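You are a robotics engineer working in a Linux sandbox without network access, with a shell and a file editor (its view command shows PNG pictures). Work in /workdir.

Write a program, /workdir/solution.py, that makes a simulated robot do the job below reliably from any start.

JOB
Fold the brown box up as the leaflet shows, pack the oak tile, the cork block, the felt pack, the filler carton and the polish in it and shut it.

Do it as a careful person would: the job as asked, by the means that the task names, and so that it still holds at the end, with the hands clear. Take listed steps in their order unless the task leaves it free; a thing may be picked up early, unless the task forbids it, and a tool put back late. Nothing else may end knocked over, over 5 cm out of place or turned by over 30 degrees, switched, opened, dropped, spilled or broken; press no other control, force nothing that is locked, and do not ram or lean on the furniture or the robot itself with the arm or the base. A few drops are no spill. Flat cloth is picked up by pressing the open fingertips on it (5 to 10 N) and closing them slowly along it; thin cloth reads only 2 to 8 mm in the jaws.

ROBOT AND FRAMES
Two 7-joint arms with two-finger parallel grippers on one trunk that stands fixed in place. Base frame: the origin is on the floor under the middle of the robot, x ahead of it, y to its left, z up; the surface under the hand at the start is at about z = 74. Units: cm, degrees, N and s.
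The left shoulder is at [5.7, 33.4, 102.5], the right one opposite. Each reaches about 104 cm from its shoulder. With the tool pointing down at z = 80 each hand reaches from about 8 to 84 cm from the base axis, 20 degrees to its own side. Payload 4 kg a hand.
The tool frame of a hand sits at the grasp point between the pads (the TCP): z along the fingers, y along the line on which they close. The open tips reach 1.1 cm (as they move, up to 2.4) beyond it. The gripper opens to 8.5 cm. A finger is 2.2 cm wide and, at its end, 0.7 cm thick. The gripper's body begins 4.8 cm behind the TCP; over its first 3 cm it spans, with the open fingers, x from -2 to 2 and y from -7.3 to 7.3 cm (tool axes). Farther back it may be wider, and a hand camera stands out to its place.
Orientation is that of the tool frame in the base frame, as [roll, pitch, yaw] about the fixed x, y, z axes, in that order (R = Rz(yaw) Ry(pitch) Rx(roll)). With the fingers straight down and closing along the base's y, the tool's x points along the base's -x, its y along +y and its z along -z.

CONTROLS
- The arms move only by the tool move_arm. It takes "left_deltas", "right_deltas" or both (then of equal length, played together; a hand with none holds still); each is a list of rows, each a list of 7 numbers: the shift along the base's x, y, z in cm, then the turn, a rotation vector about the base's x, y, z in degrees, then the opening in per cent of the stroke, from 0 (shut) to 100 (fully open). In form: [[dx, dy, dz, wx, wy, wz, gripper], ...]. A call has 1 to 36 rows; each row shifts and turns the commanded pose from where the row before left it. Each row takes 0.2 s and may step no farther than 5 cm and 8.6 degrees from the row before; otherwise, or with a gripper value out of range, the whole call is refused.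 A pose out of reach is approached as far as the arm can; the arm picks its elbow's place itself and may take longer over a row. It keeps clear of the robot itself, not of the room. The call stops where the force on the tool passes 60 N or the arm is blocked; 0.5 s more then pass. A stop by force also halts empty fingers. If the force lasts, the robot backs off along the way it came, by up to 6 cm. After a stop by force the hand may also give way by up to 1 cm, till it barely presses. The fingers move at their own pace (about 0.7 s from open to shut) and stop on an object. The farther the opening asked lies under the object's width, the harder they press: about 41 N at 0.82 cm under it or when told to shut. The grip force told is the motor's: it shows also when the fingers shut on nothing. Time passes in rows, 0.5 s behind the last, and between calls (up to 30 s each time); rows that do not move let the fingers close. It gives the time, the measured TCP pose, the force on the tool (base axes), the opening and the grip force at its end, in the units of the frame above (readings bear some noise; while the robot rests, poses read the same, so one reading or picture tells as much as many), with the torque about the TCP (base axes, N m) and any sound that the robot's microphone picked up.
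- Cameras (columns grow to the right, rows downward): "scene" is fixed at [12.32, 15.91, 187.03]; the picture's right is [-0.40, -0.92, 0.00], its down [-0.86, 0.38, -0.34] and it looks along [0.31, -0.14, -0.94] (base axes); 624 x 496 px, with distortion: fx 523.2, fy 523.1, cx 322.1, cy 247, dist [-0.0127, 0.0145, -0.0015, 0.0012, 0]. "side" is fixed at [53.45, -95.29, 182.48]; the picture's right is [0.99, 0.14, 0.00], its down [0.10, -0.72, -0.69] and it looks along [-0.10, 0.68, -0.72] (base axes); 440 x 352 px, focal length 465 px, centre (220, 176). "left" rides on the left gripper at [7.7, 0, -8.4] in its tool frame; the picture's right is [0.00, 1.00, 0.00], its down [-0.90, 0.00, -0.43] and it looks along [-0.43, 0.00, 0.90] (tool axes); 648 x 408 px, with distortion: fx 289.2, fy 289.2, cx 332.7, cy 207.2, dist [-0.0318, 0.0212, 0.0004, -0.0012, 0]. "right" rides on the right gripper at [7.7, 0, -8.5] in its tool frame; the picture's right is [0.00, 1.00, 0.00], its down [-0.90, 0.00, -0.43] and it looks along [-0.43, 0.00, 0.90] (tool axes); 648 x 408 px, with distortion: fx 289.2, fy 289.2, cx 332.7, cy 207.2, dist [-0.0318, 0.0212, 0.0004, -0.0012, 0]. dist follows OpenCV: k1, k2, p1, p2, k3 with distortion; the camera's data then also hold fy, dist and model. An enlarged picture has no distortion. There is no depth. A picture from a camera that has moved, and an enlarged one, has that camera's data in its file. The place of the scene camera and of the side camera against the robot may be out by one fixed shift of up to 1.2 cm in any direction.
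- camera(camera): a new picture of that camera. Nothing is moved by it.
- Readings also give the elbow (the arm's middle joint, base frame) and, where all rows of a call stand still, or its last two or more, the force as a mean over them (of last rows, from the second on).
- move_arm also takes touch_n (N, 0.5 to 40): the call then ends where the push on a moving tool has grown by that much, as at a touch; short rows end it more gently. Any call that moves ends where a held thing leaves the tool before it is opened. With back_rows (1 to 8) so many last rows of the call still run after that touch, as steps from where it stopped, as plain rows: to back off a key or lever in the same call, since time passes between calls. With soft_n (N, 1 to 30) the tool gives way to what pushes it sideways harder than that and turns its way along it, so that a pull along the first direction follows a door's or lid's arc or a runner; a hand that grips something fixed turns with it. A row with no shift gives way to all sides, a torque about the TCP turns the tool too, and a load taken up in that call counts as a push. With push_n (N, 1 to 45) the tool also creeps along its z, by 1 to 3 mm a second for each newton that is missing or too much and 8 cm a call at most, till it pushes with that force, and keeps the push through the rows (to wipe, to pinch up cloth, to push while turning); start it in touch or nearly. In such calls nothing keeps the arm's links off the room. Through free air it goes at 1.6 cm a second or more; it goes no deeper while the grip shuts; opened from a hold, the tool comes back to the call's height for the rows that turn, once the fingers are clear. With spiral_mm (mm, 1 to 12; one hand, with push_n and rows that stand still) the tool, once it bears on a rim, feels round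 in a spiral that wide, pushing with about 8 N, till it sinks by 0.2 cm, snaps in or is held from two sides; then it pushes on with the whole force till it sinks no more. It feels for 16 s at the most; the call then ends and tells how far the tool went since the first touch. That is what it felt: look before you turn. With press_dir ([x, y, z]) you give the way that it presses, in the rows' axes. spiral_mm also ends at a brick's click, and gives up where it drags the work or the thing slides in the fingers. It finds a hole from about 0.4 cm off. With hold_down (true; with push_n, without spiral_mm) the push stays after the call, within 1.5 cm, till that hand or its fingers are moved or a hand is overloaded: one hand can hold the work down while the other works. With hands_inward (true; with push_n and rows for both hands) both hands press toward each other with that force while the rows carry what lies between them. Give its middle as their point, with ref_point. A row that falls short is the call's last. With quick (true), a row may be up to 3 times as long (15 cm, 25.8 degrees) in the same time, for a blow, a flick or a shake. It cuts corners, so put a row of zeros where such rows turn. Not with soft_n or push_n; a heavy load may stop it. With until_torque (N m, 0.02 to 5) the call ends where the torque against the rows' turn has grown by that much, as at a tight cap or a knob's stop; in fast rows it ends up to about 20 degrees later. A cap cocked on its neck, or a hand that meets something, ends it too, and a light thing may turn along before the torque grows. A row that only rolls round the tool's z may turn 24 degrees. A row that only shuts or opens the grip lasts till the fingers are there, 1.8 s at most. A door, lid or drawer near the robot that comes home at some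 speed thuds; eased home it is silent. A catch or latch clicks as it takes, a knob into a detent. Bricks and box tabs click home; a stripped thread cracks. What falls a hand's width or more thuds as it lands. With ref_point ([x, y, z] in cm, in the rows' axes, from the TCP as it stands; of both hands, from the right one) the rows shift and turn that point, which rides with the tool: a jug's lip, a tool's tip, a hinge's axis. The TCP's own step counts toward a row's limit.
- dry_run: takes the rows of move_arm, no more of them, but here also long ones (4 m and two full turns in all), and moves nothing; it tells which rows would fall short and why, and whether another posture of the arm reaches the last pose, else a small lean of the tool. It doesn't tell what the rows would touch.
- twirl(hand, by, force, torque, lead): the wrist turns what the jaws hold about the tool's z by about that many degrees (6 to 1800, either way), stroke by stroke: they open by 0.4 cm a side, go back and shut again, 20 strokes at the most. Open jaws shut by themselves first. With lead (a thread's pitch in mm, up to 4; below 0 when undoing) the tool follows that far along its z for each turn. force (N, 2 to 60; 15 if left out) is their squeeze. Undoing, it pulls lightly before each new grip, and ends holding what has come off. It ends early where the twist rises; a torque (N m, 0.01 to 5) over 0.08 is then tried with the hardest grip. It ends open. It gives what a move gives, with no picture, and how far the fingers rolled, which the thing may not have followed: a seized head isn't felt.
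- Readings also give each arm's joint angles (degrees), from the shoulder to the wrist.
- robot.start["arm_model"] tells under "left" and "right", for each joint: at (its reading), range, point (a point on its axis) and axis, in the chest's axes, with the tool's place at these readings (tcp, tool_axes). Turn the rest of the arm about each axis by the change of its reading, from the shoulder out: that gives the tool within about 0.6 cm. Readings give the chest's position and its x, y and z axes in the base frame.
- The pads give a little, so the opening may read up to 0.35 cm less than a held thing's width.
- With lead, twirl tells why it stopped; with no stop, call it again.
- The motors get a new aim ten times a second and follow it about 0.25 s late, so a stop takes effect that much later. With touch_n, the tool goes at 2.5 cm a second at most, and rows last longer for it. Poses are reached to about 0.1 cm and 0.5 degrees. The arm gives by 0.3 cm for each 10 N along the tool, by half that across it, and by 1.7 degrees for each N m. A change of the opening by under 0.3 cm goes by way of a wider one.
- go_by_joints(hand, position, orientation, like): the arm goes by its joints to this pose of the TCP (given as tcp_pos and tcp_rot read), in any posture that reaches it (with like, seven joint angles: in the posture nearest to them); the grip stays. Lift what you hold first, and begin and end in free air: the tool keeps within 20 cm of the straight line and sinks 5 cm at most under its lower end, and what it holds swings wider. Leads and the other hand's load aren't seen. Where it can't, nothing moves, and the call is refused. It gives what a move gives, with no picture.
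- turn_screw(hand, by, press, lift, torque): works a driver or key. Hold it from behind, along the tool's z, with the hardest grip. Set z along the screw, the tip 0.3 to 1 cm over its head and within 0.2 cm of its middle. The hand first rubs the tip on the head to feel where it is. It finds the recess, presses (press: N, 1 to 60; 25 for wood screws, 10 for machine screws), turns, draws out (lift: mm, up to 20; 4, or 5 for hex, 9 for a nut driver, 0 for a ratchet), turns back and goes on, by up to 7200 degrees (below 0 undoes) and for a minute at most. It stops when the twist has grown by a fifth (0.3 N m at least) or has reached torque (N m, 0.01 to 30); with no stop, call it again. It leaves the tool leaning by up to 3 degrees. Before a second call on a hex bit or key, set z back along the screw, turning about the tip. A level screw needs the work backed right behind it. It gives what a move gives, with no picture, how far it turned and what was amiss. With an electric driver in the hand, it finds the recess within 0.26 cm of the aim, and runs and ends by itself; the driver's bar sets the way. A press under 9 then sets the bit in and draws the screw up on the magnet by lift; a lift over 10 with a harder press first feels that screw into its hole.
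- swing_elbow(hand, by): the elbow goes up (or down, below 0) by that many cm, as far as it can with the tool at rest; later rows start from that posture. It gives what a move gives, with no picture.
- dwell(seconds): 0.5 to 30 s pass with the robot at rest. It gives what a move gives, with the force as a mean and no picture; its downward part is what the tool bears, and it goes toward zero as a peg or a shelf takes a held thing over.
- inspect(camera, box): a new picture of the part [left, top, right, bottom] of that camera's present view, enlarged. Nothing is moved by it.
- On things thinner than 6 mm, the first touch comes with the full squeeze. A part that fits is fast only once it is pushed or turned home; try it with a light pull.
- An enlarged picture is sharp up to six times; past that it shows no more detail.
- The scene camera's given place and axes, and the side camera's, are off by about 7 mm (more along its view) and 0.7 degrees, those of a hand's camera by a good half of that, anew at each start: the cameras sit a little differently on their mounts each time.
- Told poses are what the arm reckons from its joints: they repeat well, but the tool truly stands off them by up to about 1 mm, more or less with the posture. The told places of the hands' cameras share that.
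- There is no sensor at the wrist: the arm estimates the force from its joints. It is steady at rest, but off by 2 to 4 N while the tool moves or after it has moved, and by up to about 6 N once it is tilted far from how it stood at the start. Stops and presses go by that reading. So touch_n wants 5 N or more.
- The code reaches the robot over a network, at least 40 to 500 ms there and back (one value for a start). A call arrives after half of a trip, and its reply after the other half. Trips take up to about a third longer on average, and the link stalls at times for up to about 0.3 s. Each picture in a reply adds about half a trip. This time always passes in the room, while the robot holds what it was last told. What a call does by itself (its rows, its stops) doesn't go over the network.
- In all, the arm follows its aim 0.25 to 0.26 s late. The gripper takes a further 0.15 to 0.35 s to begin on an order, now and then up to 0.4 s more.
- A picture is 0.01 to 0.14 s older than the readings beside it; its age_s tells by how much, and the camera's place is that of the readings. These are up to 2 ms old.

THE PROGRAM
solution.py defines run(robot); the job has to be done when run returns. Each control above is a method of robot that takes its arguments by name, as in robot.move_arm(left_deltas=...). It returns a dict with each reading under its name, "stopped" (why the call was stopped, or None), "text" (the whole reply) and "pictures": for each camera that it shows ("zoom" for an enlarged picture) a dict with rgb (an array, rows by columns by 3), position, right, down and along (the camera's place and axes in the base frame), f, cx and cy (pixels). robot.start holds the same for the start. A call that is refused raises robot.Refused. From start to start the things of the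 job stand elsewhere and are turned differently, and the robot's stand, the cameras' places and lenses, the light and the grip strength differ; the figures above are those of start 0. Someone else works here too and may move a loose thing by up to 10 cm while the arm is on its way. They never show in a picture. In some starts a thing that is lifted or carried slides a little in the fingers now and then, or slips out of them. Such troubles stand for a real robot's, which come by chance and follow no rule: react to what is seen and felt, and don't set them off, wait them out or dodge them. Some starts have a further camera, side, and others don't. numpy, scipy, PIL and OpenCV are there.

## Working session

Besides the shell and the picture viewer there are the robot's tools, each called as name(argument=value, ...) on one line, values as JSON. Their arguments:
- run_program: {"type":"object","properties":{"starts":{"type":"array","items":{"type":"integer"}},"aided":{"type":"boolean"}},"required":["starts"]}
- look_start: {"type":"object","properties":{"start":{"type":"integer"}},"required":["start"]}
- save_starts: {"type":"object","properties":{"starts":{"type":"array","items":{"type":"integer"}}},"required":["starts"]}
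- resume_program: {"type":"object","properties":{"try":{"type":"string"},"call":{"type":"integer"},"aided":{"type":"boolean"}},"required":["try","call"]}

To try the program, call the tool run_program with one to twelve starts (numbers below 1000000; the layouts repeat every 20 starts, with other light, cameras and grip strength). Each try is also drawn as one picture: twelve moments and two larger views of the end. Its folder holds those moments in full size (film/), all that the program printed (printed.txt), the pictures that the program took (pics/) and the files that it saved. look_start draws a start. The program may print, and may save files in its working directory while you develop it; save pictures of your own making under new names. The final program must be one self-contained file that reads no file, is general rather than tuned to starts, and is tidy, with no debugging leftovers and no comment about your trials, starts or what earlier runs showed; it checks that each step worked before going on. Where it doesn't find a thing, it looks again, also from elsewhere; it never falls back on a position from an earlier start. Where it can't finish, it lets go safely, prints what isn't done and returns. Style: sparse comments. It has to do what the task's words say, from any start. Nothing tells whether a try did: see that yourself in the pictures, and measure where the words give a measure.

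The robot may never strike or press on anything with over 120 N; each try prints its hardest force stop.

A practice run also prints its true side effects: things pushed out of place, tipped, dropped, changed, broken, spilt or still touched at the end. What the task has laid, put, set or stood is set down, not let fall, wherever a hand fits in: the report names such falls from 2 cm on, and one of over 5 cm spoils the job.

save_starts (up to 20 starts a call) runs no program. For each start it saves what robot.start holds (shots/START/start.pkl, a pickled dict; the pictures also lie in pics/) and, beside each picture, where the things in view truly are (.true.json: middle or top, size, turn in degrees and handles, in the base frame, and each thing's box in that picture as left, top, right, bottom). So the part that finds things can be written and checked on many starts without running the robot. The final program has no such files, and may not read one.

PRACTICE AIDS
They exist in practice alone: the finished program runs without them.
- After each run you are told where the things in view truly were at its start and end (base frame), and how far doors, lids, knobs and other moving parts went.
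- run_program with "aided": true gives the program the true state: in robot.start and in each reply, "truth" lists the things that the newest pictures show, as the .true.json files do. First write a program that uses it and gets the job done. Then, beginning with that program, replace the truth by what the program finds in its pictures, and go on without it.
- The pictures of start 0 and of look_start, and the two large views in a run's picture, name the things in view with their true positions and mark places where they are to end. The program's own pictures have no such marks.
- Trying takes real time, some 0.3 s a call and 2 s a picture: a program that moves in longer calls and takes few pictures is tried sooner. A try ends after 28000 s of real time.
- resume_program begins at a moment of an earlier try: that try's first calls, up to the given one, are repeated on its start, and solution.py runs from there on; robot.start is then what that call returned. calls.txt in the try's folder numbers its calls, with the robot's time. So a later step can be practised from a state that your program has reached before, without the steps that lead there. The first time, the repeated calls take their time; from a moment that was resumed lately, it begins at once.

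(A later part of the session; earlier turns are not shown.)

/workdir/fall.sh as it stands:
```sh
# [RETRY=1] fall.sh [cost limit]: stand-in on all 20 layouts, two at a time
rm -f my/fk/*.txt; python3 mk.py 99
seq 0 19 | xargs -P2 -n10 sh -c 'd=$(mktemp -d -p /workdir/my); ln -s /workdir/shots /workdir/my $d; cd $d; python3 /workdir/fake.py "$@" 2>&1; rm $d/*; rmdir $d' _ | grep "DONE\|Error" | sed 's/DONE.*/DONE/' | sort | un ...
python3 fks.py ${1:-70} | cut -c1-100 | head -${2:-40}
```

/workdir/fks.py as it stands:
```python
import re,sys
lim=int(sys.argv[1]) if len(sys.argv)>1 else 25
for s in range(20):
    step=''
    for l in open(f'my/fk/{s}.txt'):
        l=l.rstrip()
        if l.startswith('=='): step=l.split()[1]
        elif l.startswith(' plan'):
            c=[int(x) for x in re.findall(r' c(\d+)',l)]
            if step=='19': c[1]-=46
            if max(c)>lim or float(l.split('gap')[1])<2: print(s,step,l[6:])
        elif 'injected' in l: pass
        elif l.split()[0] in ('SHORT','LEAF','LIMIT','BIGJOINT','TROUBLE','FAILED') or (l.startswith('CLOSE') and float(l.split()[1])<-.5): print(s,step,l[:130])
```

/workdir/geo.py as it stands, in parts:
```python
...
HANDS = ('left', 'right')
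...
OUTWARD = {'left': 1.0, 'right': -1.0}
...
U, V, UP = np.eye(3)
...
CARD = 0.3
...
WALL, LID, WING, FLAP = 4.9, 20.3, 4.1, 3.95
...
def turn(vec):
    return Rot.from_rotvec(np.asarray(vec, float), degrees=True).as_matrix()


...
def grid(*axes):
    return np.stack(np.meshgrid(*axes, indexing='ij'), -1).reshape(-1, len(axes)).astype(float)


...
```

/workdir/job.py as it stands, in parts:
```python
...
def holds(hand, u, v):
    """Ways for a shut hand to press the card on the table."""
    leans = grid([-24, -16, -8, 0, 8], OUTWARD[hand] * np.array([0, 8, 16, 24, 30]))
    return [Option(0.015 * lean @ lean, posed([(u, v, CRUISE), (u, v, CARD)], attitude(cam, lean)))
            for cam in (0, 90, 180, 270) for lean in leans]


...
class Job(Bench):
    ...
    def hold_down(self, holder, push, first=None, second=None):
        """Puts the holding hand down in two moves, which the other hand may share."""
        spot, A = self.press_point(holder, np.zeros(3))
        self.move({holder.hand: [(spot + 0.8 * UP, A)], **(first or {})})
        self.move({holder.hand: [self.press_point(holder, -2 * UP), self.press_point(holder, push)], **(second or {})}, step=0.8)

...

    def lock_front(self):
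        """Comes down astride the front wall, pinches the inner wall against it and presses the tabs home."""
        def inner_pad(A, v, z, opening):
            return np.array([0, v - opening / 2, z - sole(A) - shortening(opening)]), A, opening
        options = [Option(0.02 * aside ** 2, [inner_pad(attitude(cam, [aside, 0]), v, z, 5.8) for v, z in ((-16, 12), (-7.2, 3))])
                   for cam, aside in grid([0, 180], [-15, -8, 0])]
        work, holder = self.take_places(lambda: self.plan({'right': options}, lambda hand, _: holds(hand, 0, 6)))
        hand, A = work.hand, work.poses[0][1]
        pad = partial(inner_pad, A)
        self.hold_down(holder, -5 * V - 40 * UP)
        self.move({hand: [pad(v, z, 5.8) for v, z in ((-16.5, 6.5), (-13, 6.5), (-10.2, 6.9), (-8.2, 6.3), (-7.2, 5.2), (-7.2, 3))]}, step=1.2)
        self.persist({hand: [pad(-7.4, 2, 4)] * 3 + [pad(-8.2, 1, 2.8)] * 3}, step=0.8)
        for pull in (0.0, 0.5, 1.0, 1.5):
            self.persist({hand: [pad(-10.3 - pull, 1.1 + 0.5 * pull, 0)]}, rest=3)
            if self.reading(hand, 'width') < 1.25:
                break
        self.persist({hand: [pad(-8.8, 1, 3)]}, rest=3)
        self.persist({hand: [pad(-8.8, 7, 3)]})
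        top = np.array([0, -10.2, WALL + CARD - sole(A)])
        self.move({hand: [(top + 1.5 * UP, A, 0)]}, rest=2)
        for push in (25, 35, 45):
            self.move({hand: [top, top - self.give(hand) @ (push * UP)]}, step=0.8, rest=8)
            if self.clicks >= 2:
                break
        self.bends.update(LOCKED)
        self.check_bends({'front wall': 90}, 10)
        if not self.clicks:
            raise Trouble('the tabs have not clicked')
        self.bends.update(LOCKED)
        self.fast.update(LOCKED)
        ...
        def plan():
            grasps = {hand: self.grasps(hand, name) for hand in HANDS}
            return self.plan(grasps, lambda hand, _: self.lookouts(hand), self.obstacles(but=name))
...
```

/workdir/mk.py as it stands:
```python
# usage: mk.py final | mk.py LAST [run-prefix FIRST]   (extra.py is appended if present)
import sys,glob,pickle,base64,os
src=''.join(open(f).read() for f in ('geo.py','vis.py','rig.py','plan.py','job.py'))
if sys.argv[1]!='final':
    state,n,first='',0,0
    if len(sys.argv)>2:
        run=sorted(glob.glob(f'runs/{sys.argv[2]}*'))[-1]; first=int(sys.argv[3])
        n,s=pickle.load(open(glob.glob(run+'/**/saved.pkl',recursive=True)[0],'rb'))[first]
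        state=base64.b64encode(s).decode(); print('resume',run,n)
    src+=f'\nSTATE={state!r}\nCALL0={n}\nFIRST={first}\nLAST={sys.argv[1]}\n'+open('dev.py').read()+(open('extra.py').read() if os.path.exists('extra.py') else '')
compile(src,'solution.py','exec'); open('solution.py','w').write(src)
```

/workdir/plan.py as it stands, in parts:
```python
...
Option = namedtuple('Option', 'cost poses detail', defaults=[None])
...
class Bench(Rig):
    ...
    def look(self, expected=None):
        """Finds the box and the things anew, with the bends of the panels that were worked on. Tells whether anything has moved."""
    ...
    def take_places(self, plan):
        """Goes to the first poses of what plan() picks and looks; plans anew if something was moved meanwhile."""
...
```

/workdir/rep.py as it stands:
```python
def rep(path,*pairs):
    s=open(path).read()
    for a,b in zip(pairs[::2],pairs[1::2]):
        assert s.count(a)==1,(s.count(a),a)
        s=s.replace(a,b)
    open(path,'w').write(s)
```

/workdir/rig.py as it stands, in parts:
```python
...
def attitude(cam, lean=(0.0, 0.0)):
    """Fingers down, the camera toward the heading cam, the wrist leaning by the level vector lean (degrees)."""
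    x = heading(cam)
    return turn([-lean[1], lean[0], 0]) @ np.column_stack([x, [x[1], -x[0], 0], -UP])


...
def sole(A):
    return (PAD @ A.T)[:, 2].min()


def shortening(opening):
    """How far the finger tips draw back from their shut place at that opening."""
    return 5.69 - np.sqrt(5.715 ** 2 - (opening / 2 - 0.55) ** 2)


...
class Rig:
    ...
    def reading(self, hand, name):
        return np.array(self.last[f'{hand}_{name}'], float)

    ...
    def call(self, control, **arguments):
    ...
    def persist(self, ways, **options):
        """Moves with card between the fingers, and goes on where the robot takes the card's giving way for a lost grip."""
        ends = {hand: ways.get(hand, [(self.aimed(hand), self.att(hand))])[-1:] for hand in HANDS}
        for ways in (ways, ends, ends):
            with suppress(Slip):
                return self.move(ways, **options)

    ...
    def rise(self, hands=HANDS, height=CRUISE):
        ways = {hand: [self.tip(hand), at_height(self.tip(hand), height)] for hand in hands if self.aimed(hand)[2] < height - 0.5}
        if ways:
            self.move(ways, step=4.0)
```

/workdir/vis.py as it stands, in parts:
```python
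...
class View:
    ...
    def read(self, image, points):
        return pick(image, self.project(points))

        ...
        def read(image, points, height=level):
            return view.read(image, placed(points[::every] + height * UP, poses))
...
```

resume_program(try="041_start24", call=141, aided=true)

```text
start 24: the program ran to its end; ended at 554 s after 163 calls; force stops 0; side effects: none; picture: runs/042_start24/film.png
truly, at the start (base frame, cm): brown box middle [55.8, -6.0, 74.1], turned -26.0 degrees; oak tile middle [43.6, 18.3, 74.9], turned 84.0 degrees; brown box inside top [55.9, -5.9, 74.3], turned -26.0 degrees; cork block middle [53.4, 37.4, 74.9], turned 115.0 degrees; felt pack middle [45.6, -49.2, 74.9], turned -32.0 degrees; filler carton middle [54.7, -48.2, 74.8], turned -94.0 degrees; polish middle [43.9, -38.6, 74.9], turned 126.0 degrees; brown box left back ear middle [50.2, 11.2, 74.1], turned to 0.0 degrees (shut 90.0, open 0.0); brown box left lid wing middle [56.8, 22.5, 74.1], turned to 0.0 degrees (shut 90.0, open 0.0); brown box back wall middle [61.6, 5.8, 74.1], turned to -0.0 degrees (shut 90.0, open 0.0); brown box lid middle [67.1, 17.1, 74.1], turned to 0.0 degrees (shut 90.0, open 0.0); brown box left side middle [44.5, -0.5, 74.1], turned to 0.0 degrees (shut 90.0, open 0.0); brown box inner wall middle [47.6, -22.8, 74.1], turned to 0.0 degrees (shut 90.0, open 0.0); brown box wall top middle [48.8, -20.3, 74.1], turned to 0.0 degrees (shut 90.0, open 0.0); brown box front wall middle [50.1, -17.8, 74.1], turned to -0.0 degrees (shut 90.0, open 0.0); brown box lid flap middle [72.4, 28.0, 74.1], turned to 0.0 degrees (shut 90.0, open 0.0)
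truly, at the end (base frame, cm): brown box middle [56.0, -5.7, 74.1], turned -26.0 degrees; oak tile middle [43.6, 18.3, 74.9], turned 84.0 degrees; brown box inside top [56.1, -5.6, 74.3], turned -26.0 degrees; cork block middle [53.4, 37.4, 74.9], turned 115.0 degrees; felt pack middle [45.6, -49.2, 74.9], turned -32.0 degrees; filler carton middle [54.7, -48.2, 74.8], turned -94.0 degrees; polish middle [43.9, -38.6, 74.9], turned 126.0 degrees; brown box inner wall middle [50.1, -17.9, 78.5], turned to 22.3 degrees (shut 90.0, open 0.0); brown box wall top middle [49.4, -19.3, 76.3], turned to 84.2 degrees (shut 90.0, open 0.0); brown box left front ear middle [44.9, -11.7, 76.8], turned to 93.4 degrees (shut 90.0, open 0.0); brown box front wall middle [50.4, -17.4, 75.1], turned to 22.2 degrees (shut 90.0, open 0.0); brown box right back ear middle [67.3, 0.3, 76.8], turned to 89.0 degrees (shut 90.0, open 0.0); brown box right front ear middle [58.3, -18.1, 76.8], turned to 93.8 degrees (shut 90.0, open 0.0); brown box left back ear middle [53.6, 6.7, 76.8], turned to 92.6 degrees (shut 90.0, open 0.0); brown box back wall middle [61.7, 6.1, 74.2], turned to 0.1 degrees (shut 90.0, open 0.0); brown box right side middle [65.3, -10.2, 76.6], turned to 86.1 degrees (shut 90.0, open 0.0)
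truly, parts that move: brown box left back ear turns from 90 (shut) to 0 (open) degrees: 0 at the start, -75.5 to 164.3 on the way, 92.6 at the end; brown box left lid wing turns from 90 (shut) to 0 (open) degrees: 0 at the start, 0 to 0 on the way, 0 at the end; brown box back wall turns from 90 (shut) to 0 (open) degrees: -0 at the start, -0 to 2.7 on the way, 0.1 at the end; brown box lid turns from 90 (shut) to 0 (open) degrees: 0 at the start, -0.1 to 0 on the way, -0.1 at the end; brown box left side turns from 90 (shut) to 0 (open) degrees: 0 at the start, 0 to 159.9 on the way, 86.8 at the end; brown box inner wall turns from 90 (shut) to 0 (open) degrees: 0 at the start, -1.3 to 54 on the way, 22.3 at the end; brown box wall top turns from 90 (shut) to 0 (open) degrees: 0 at the start, 0 to 140.8 on the way, 84.2 at the end; brown box front wall turns from 90 (shut) to 0 (open) degrees: -0 at the start, -0 to 90.6 on the way, 22.2 at the end
Could not lock the front wall: the front wall is bent by only 20 degrees
Could not lock the front wall: the front wall is bent by only 23 degrees
Could not lock the front wall: the front wall is bent by only 11 degrees
Could not lock the front wall: the front wall is bent by only 21 degrees
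Could not lock the front wall: the front wall is bent by only 22 degrees
FAILED lock the front wall
```

```bash
cd /workdir; head -26 runs/042_start24/log.txt | sed 's/ [NF][fb]e=[-0-9/]*//g' | cut -c1-150
```

```text
== 8 lock the front wall #136 t287
 #138 t290 rise r:[3.6,-11.7,15.6] F[-1,1,-1] box[0.3,0.2,0.3,0] iw=28 wt=57 fw=51 
 look #142 err[0.1,0.1,0.1] wt=61/57 iw=0/28 cor[-0.4,-0.6,1.7]
 plan r c0 [0,-18.9,11.5]A(180;-0,-0) sw32 + l c1 [0,6,9]A(90;-0,8) sw32 gap7.1
 #143 t297 travel l:[0,6,9] F[1,1,3] r:[-0,-18.9,11.6] F[-0,2,-1] w5.75/0 box[-0,-0.2,-0.1,0] Fs=91 Ns=91 
 look #147 err[0.1,0.1,0.1] wt=61/57 iw=0/28 cor[-0.4,-0.6,1.7] no-cor
 #148 t302 hold_down l:[0,5.9,1.3] F[2,1,1] 
 #149 t304 hold_down l:[-0,5.9,0.4] F[-1,6,43] 
 #150 t307  s0 r:[0,-19.4,6] F[-1,1,-0] w5.75/0 
 #151 t308  s1 r:[0,-15.8,6] F[1,1,1] w5.75/0 
 #152 t310  s2 r:[-0,-13,6.5] F[-1,-1,1] w5.75/0 wt=61 fw=62 
 #153 t311  s3 r:[0,-11,5.8] F[-1,-0,2] w5.75/0 iw=31 wt=68 fw=68 
 #154 t312  s4 r:[-0,-10,4.7] F[-0,-0,2] w5.80/0 iw=29 wt=60 fw=54 
 #155 t314  s5 r:[0,-10.6,3.3] F[-4,-9,16] w6.01/9 iw=25 wt=96 fw=38 
 #155 t314 lock_front r:[0,-10.6,3.3] F[-4,-9,16] w6.01/9 
 #156 t316 persist r:[0,-9.5,1.1] F[-1,-0,4] w2.79/1 box[0.1,0.3,-0.1,0] iw=37 wt=138 fw=8 
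 #157 t318 persist r:[0,-10.2,1.2] F[-1,2,4] 
 #158 t320 persist r:[0,-10.2,1.1] F[0,2,3] w3.00/0 fw=5 
 #159 t321 persist r:[-0,-10.3,7] F[-1,0,-1] w3.00/0 iw=22 wt=79 fw=24 
 #160 t322 lock_front r:[-0,-10.1,6.7] F[0,0,1] 
 #161 t326 lock_front r:[-0.3,-10.5,3.7] F[-2,0,-1] 
 #162 t329 lock_front r:[-0.4,-10.7,3.2] F[-1,1,1] wt=77 
 #163 t333 lock_front r:[-0.5,-10.9,2.6] F[-1,2,2] fw=20 
 #164 t335 rise l:[0.1,6.3,9] F[0,3,1] r:[-0.4,-10.7,9] F[-0,1,-0] 
 look #168 err[0.1,-0,0.1] wt=94/78 iw=85/22 cor[-0.4,-0.6,1.7] no-cor
TROUBLE #168 the front wall is bent by only 20 degrees
```

```bash
cd /workdir && cat > my/e3.py <<'E'
import re
s=open('job.py').read()
a=s.index('    def lock_front'); b=s.index('        top = np.array([0, -10.2, WALL + CARD - sole(A)])')
s=s[:a]+'''    def lock_front(self):
        """Rolls the front wall with one finger on either side of it, pinches the roll flat and presses the tabs home."""
        def inner_pad(A, v, z, opening, tilt=0):
            spin = turn(tilt * U)
            return np.array([0, v, z - sole(A)]) - spin @ [0, opening / 2, shortening(opening)], spin @ A, opening
        stages = ((-14.5, 12.5, 8.5, 40), (-14.5, 7.2, 8.5, 40), (-12.5, 7, 8.5, 40), (-9, 7, 8.5, 40), (-7.6, 7.2, 7.5, 40),
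                  (-7, 7.2, 6, 40), (-6.9, 5.6, 5, 28), (-7, 3.9, 4.4, 10), (-7.2, 2.6, 4.4), (-7.6, 1.8, 3.8), (-8.2, 1, 2.8))
        options = [Option(0.02 * aside ** 2, [inner_pad(attitude(cam, [aside, 0]), *stage) for stage in stages])
                   for cam, aside in grid([0, 180], [-15, -8, 0])]
        work, holder = self.take_places(lambda: self.plan({'right': options}, lambda hand, _: holds(hand, 0, 6)))
        hand, A = work.hand, work.poses[-1][1]
        pad = partial(inner_pad, A)
        self.hold_down(holder, -5 * V - 40 * UP, {hand: work.poses[:2]})
        for pose in work.poses[2:]:
            self.persist({hand: [pose]}, step=1.0)
        for pull in (0.0, 0.5, 1.0, 1.5):
            self.persist({hand: [pad(-10.3 - pull, 1.1 + 0.5 * pull, 0)]}, rest=3)
            if self.reading(hand, 'width') < 1.25:
                break
        self.persist({hand: [pad(-8.8, 1, 3)]}, rest=3)
        self.persist({hand: [pad(-8.8, 7, 3)]})
'''+s[b:]
open('job.py','w').write(s)
E
python3 my/e3.py && sh fall.sh 200 20; for i in $(seq 0 19); do grep -A1 "^== 8 " my/fk/$i.txt | tail -1 | awk '{printf "%s/%s/%s ",$3,$8,$11}'; done
cat > extra.py <<'E'
_a=Job.attempt
def _att(g,t,s):
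    g.call('dwell',seconds=0.5); g.rise(['right'],16); g.look(); return _a(g,t,s)
Job.attempt=_att
E
python3 mk.py 8 041_start24 8
```

```text
     20 DONE
4 5 LEAF 0.4
4 8 BIGJOINT 105
5 0 BIGJOINT 86
5 4 l c4 [-16.1,-12.4,6]A(180;4,-8) sw32 + r c19 [6,-3,9]A(-0;8,-16) sw52 gap1.7
8 8 BIGJOINT 90
8 19 LIMIT {'r7'}
8 19 LIMIT {'r7'}
13 16 TROUBLE slide [-6.  0.  0.]
16 2 TROUBLE slide [-2. -0. -0.]
19 0 BIGJOINT 121
19 4 CLOSE -0.7
19 8 LIMIT {'r7'}
19 8 LIMIT {'r7'}
19 8 LIMIT {'r7'}
19 8 LIMIT {'r7'}
19 8 LIMIT {'r7'}
19 8 LIMIT {'r7'}
19 8 LIMIT {'r7'}
19 9 LIMIT {'r7'}
c17/c1/gap3.8 c5/c2/gap3.9 c5/c1/gap3.8 c17/c1/gap3.8 c16/c1/gap6.4 c27/c1/gap3.8 c6/c1/gap3.8 c5/c1/gap3.8 c16/c1/gap3.8 c15/c1/gap3.8 c5/c5/gap6.5 c18/c1/gap3.9 c4/c1/gap3.8 c5/c4/gap3.9 c4/c1/gap3.8 c4/c1/gap6.4 c2/c2/gap3.8 c5/c1/gap3.8 c17/c1/gap3.8 c5/c1/gap3.8 resume runs/041_start24 123
```

resume_program(try="041_start24", call=141, aided=true)

```text
start 24: the program ran to its end; ended at 350 s after 39 calls; force stops 0; side effects: none; picture: runs/043_start24/film.png
truly, at the start (base frame, cm): brown box middle [55.8, -6.0, 74.1], turned -26.0 degrees; oak tile middle [43.6, 18.3, 74.9], turned 84.0 degrees; brown box inside top [55.9, -5.9, 74.3], turned -26.0 degrees; cork block middle [53.4, 37.4, 74.9], turned 115.0 degrees; felt pack middle [45.6, -49.2, 74.9], turned -32.0 degrees; filler carton middle [54.7, -48.2, 74.8], turned -94.0 degrees; polish middle [43.9, -38.6, 74.9], turned 126.0 degrees; brown box left back ear middle [50.2, 11.2, 74.1], turned to 0.0 degrees (shut 90.0, open 0.0); brown box left lid wing middle [56.8, 22.5, 74.1], turned to 0.0 degrees (shut 90.0, open 0.0); brown box back wall middle [61.6, 5.8, 74.1], turned to -0.0 degrees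 (shut 90.0, open 0.0); brown box lid middle [67.1, 17.1, 74.1], turned to 0.0 degrees (shut 90.0, open 0.0); brown box left side middle [44.5, -0.5, 74.1], turned to 0.0 degrees (shut 90.0, open 0.0); brown box inner wall middle [47.6, -22.8, 74.1], turned to 0.0 degrees (shut 90.0, open 0.0); brown box wall top middle [48.8, -20.3, 74.1], turned to 0.0 degrees (shut 90.0, open 0.0); brown box front wall middle [50.1, -17.8, 74.1], turned to -0.0 degrees (shut 90.0, open 0.0); brown box lid flap middle [72.4, 28.0, 74.1], turned to 0.0 degrees (shut 90.0, open 0.0)
truly, at the end (base frame, cm): brown box middle [56.1, -6.0, 74.1], turned -26.0 degrees; oak tile middle [43.6, 18.3, 74.9], turned 84.0 degrees; brown box inside top [56.2, -5.8, 74.3], turned -26.0 degrees; cork block middle [53.4, 37.4, 74.9], turned 115.0 degrees; felt pack middle [45.6, -49.2, 74.9], turned -32.0 degrees; filler carton middle [54.7, -48.2, 74.8], turned -94.0 degrees; polish middle [43.9, -38.6, 74.9], turned 126.0 degrees; brown box wall top middle [51.6, -15.3, 79.0], turned to 94.8 degrees (shut 90.0, open 0.0); brown box inner wall middle [51.8, -15.0, 76.6], turned to 84.3 degrees (shut 90.0, open 0.0); brown box front wall middle [51.5, -15.6, 76.6], turned to 89.5 degrees (shut 90.0, open 0.0); brown box right front ear middle [58.1, -18.4, 76.6], turned to 89.6 degrees (shut 90.0, open 0.0); brown box left back ear middle [53.9, 6.4, 76.6], turned to 92.8 degrees (shut 90.0, open 0.0); brown box right back ear middle [67.2, 0.2, 76.6], turned to 89.1 degrees (shut 90.0, open 0.0); brown box back wall middle [61.8, 5.9, 74.2], turned to 0.2 degrees (shut 90.0, open 0.0); brown box left side middle [47.0, -1.6, 76.6], turned to 90.6 degrees (shut 90.0, open 0.0); brown box right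 side middle [65.2, -10.4, 76.6], turned to 90.6 degrees (shut 90.0, open 0.0)
truly, parts that move: brown box left back ear turns from 90 (shut) to 0 (open) degrees: 0 at the start, 0 to 92.8 on the way, 92.8 at the end; brown box left lid wing turns from 90 (shut) to 0 (open) degrees: 0 at the start, 0 to 0 on the way, 0 at the end; brown box back wall turns from 90 (shut) to 0 (open) degrees: -0 at the start, -0 to 0.3 on the way, 0.2 at the end; brown box lid turns from 90 (shut) to 0 (open) degrees: 0 at the start, -0.3 to 0 on the way, -0.2 at the end; brown box left side turns from 90 (shut) to 0 (open) degrees: 0 at the start, 0 to 90.6 on the way, 90.6 at the end; brown box inner wall turns from 90 (shut) to 0 (open) degrees: 0 at the start, 0 to 108.5 on the way, 84.3 at the end; brown box wall top turns from 90 (shut) to 0 (open) degrees: 0 at the start, 0 to 97.3 on the way, 94.8 at the end; brown box front wall turns from 90 (shut) to 0 (open) degrees: -0 at the start, -0 to 90 on the way, 89.5 at the end
DONE #162 t347 cpu6
```

```bash
cd /workdir; head -30 runs/043_start24/log.txt | sed 's/ [NF][fb]e=[-0-9/]*//g' | cut -c1-150
```

```text
== 8 lock the front wall #123 t287
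 #125 t290 rise r:[3.6,-11.7,15.6] F[-1,1,-1] box[0.3,0.2,0.3,0] iw=28 wt=57 fw=51 Fs=91 Ns=91 
 look #129 err[0.1,0.1,0.1] wt=61/57 iw=0/28 cor[-0.4,-0.5,4.3]
 plan r c11 [0,-16.9,8.7]A(0;-0,-40) sw-12 + l c1 [0,6,9]A(90;-0,8) sw32 gap6.4
 #130 t298 travel l:[0.4,13.9,8.9] F[2,2,2] r:[2.6,-12.9,14.4] F[-1,1,0] w8.53/0 box[-0,-0.2,-0.1,0] 
 #131 t300 travel l:[0.4,11.9,8.9] F[-0,-0,1] r:[2,-13.9,13.1] F[-1,1,0] w8.53/0 
 #132 t302 travel l:[0.3,10,9] F[1,2,3] r:[1.3,-14.8,11.7] F[0,2,0] w8.53/0 
 elbow right 24->6.028921440538063 q[-27,32,-43,115,11,24,32]
 #134 t307 travel l:[0.2,8,9] F[0,1,1] r:[0.7,-16,10.2] F[-1,2,-0] w8.53/0 
 elbow right 11->-3.9871460264275314 q[-19,30,-19,121,-51,24,62]
 #136 t311 travel l:[-0,6,9] F[2,1,1] r:[-0,-17,8.8] F[0,0,0] w8.53/0 
 #137 t312 travel l:[-0,6.1,9] F[2,2,1] r:[-0,-17,8.8] F[-0,1,0] w8.53/0 
 look #141 err[0.1,0.2,0.1] fw=48/51 iw=0/28 cor[-0.4,-0.5,4.3] no-cor
 #142 t318 hold_down l:[-0,6.1,1.3] F[-1,2,2] r:[-0.1,-17,3.4] F[-1,3,-0] w8.53/0 
 #143 t320 hold_down l:[-0.1,6.1,0.4] F[-1,8,41] 
 #144 t321 persist r:[-0.1,-14.9,3.2] F[-1,1,-1] w8.53/0 
 #145 t324 persist r:[-0,-11.4,3.2] F[-1,1,-0] w8.53/0 wt=62 fw=62 
 #146 t325 persist r:[-0,-9.9,4.1] F[-2,-0,-2] w7.52/0 wt=57 fw=51 
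 #147 t327 persist r:[-0,-9.1,4.8] F[-0,-1,-4] w6.05/2 fw=76 
 #148 t328 persist r:[-0,-9,4.2] F[-1,-1,1] w5.08/1 iw=31 wt=62 fw=84 
 #149 t330 persist r:[-0.1,-9.1,3.3] F[-1,-2,2] w4.41/1 iw=35 wt=79 
 #150 t332 persist r:[0.1,-9.3,2.6] F[-2,2,5] w4.43/1 iw=49 
 #151 t333 persist r:[0.1,-9.5,1.8] F[2,3,3] w3.84/2 wt=90 fw=88 
 #152 t335 persist r:[-0,-9.8,1] F[0,1,3] w2.73/4 iw=59 wt=97 
 #153 t337 persist r:[-0,-10.7,1.2] F[-2,-2,3] w0.92/38 box[0,-0.4,-0.1,0] iw=108 wt=72 fw=90 
 #154 t339 persist r:[-0,-10.4,1] F[0,2,-1] w3.00/0 iw=100 wt=79 
 #155 t340 persist r:[-0,-10.3,7] F[-2,0,-2] w3.00/0 
 #156 t342 lock_front r:[-0,-10.3,6.6] F[-0,0,0] 
SOUND #157 click, click
 #157 t345 lock_front r:[0,-10.3,5] F[1,2,25] iw=84 wt=95 
```

```bash
cd /workdir && rm extra.py && cat > my/e4.py <<'E'
import sys; sys.path.insert(0,'.')
from rep import rep
rep('job.py','''        stages = ((-14.5, 12.5, 8.5, 40), (-14.5, 7.2, 8.5, 40), (-12.5, 7, 8.5, 40), (-9, 7, 8.5, 40), (-7.6, 7.2, 7.5, 40),
                  (-7, 7.2, 6, 40), (-6.9, 5.6, 5, 28), (-7, 3.9, 4.4, 10), (-7.2, 2.6, 4.4), (-7.6, 1.8, 3.8), (-8.2, 1, 2.8))
''','''        stages = [(v, z, 5.8) for v, z in ((-16, 12), (-16, 7.8), (-12.7, 7.8), (-9.9, 7.9), (-8.2, 6.8), (-7.2, 5.2), (-7.2, 3))]
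        if self.failed:
            # A wall that is curled already has to be raised by the outer finger.
            stages = [(v, z, 8.5, 40) for v, z in ((-14.5, 12.5), (-14.5, 6.8), (-12.5, 6.3), (-9.5, 6.3), (-8.3, 6.6))]
            stages += [(-7.6, 7.2, 7.5, 40), (-7, 7.2, 6, 40), (-6.9, 5.6, 5, 28), (-7, 3.9, 4.4, 10)]
        stages += [(-7.4, 2, 4), (-8.2, 1, 2.8)]
''')
E
python3 my/e4.py && sh fall.sh 200 20; grep -A6 "^== 4 " my/fk/19.txt; python3 mk.py 99
```

```text
     20 DONE
4 5 LEAF 0.4
5 0 BIGJOINT 86
5 4 l c4 [-16.1,-12.4,6]A(180;4,-8) sw32 + r c19 [6,-3,9]A(-0;8,-16) sw52 gap1.7
8 19 LIMIT {'r7'}
8 19 LIMIT {'r7'}
13 16 TROUBLE slide [-6.  0.  0.]
16 2 TROUBLE slide [-2. -0. -0.]
19 0 BIGJOINT 121
19 4 CLOSE -0.7
== 4 fold the near front ear in #30 t87
 plan l c2 [-15.8,-12.4,6]A(-90;-0,-8) sw32 + r c12 [6,-3,9]A(-0;8,-8) sw52 gap2.6
CLOSE -0.7
SOUND #31 click click
 #31 t93 travel l:[-15.8,-12.4,6] F[0,0,0] w0.30/20 r:[6,-3,9] F[0,0,0] w0.30/20 
 elbow right -5->52.0 q[24,38,10,91,-20,57,-12]
SOUND #32 click click
```

```bash
cd /workdir && cat > my/e5.py <<'E'
import sys; sys.path.insert(0,'.')
from rep import rep
rep('job.py','''        work, holder = self.take_places(lambda: self.plan(
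            dict.fromkeys(HANDS, options), lambda hand, _: holds(hand, 0, -6 * end) + holds(hand, -6 * side, 3 * end)))
''','''        works = {hand: [option._replace(cost=option.cost + 20 * (OUTWARD[hand] != end)) for option in options] for hand in HANDS}
        work, holder = self.take_places(lambda: self.plan(
            works, lambda hand, _: holds(hand, -6 * side, 3 * end) if OUTWARD[hand] == end else holds(hand, 0, -6 * end)))
''')
E
python3 my/e5.py && sh fall.sh 200 20; python3 mk.py 99
```

```text
     20 DONE
4 5 LEAF 0.4
5 0 BIGJOINT 86
5 4 l c25 [-16.1,-12.4,6]A(180;4,-8) sw32 + r c19 [6,-3,9]A(-0;8,-16) sw52 gap1.7
8 19 LIMIT {'r7'}
8 19 LIMIT {'r7'}
13 16 TROUBLE slide [-6.  0.  0.]
14 12 LIMIT {'l6'}
14 12 LIMIT {'l6'}
16 2 TROUBLE slide [-2. -0. -0.]
19 0 BIGJOINT 121
```

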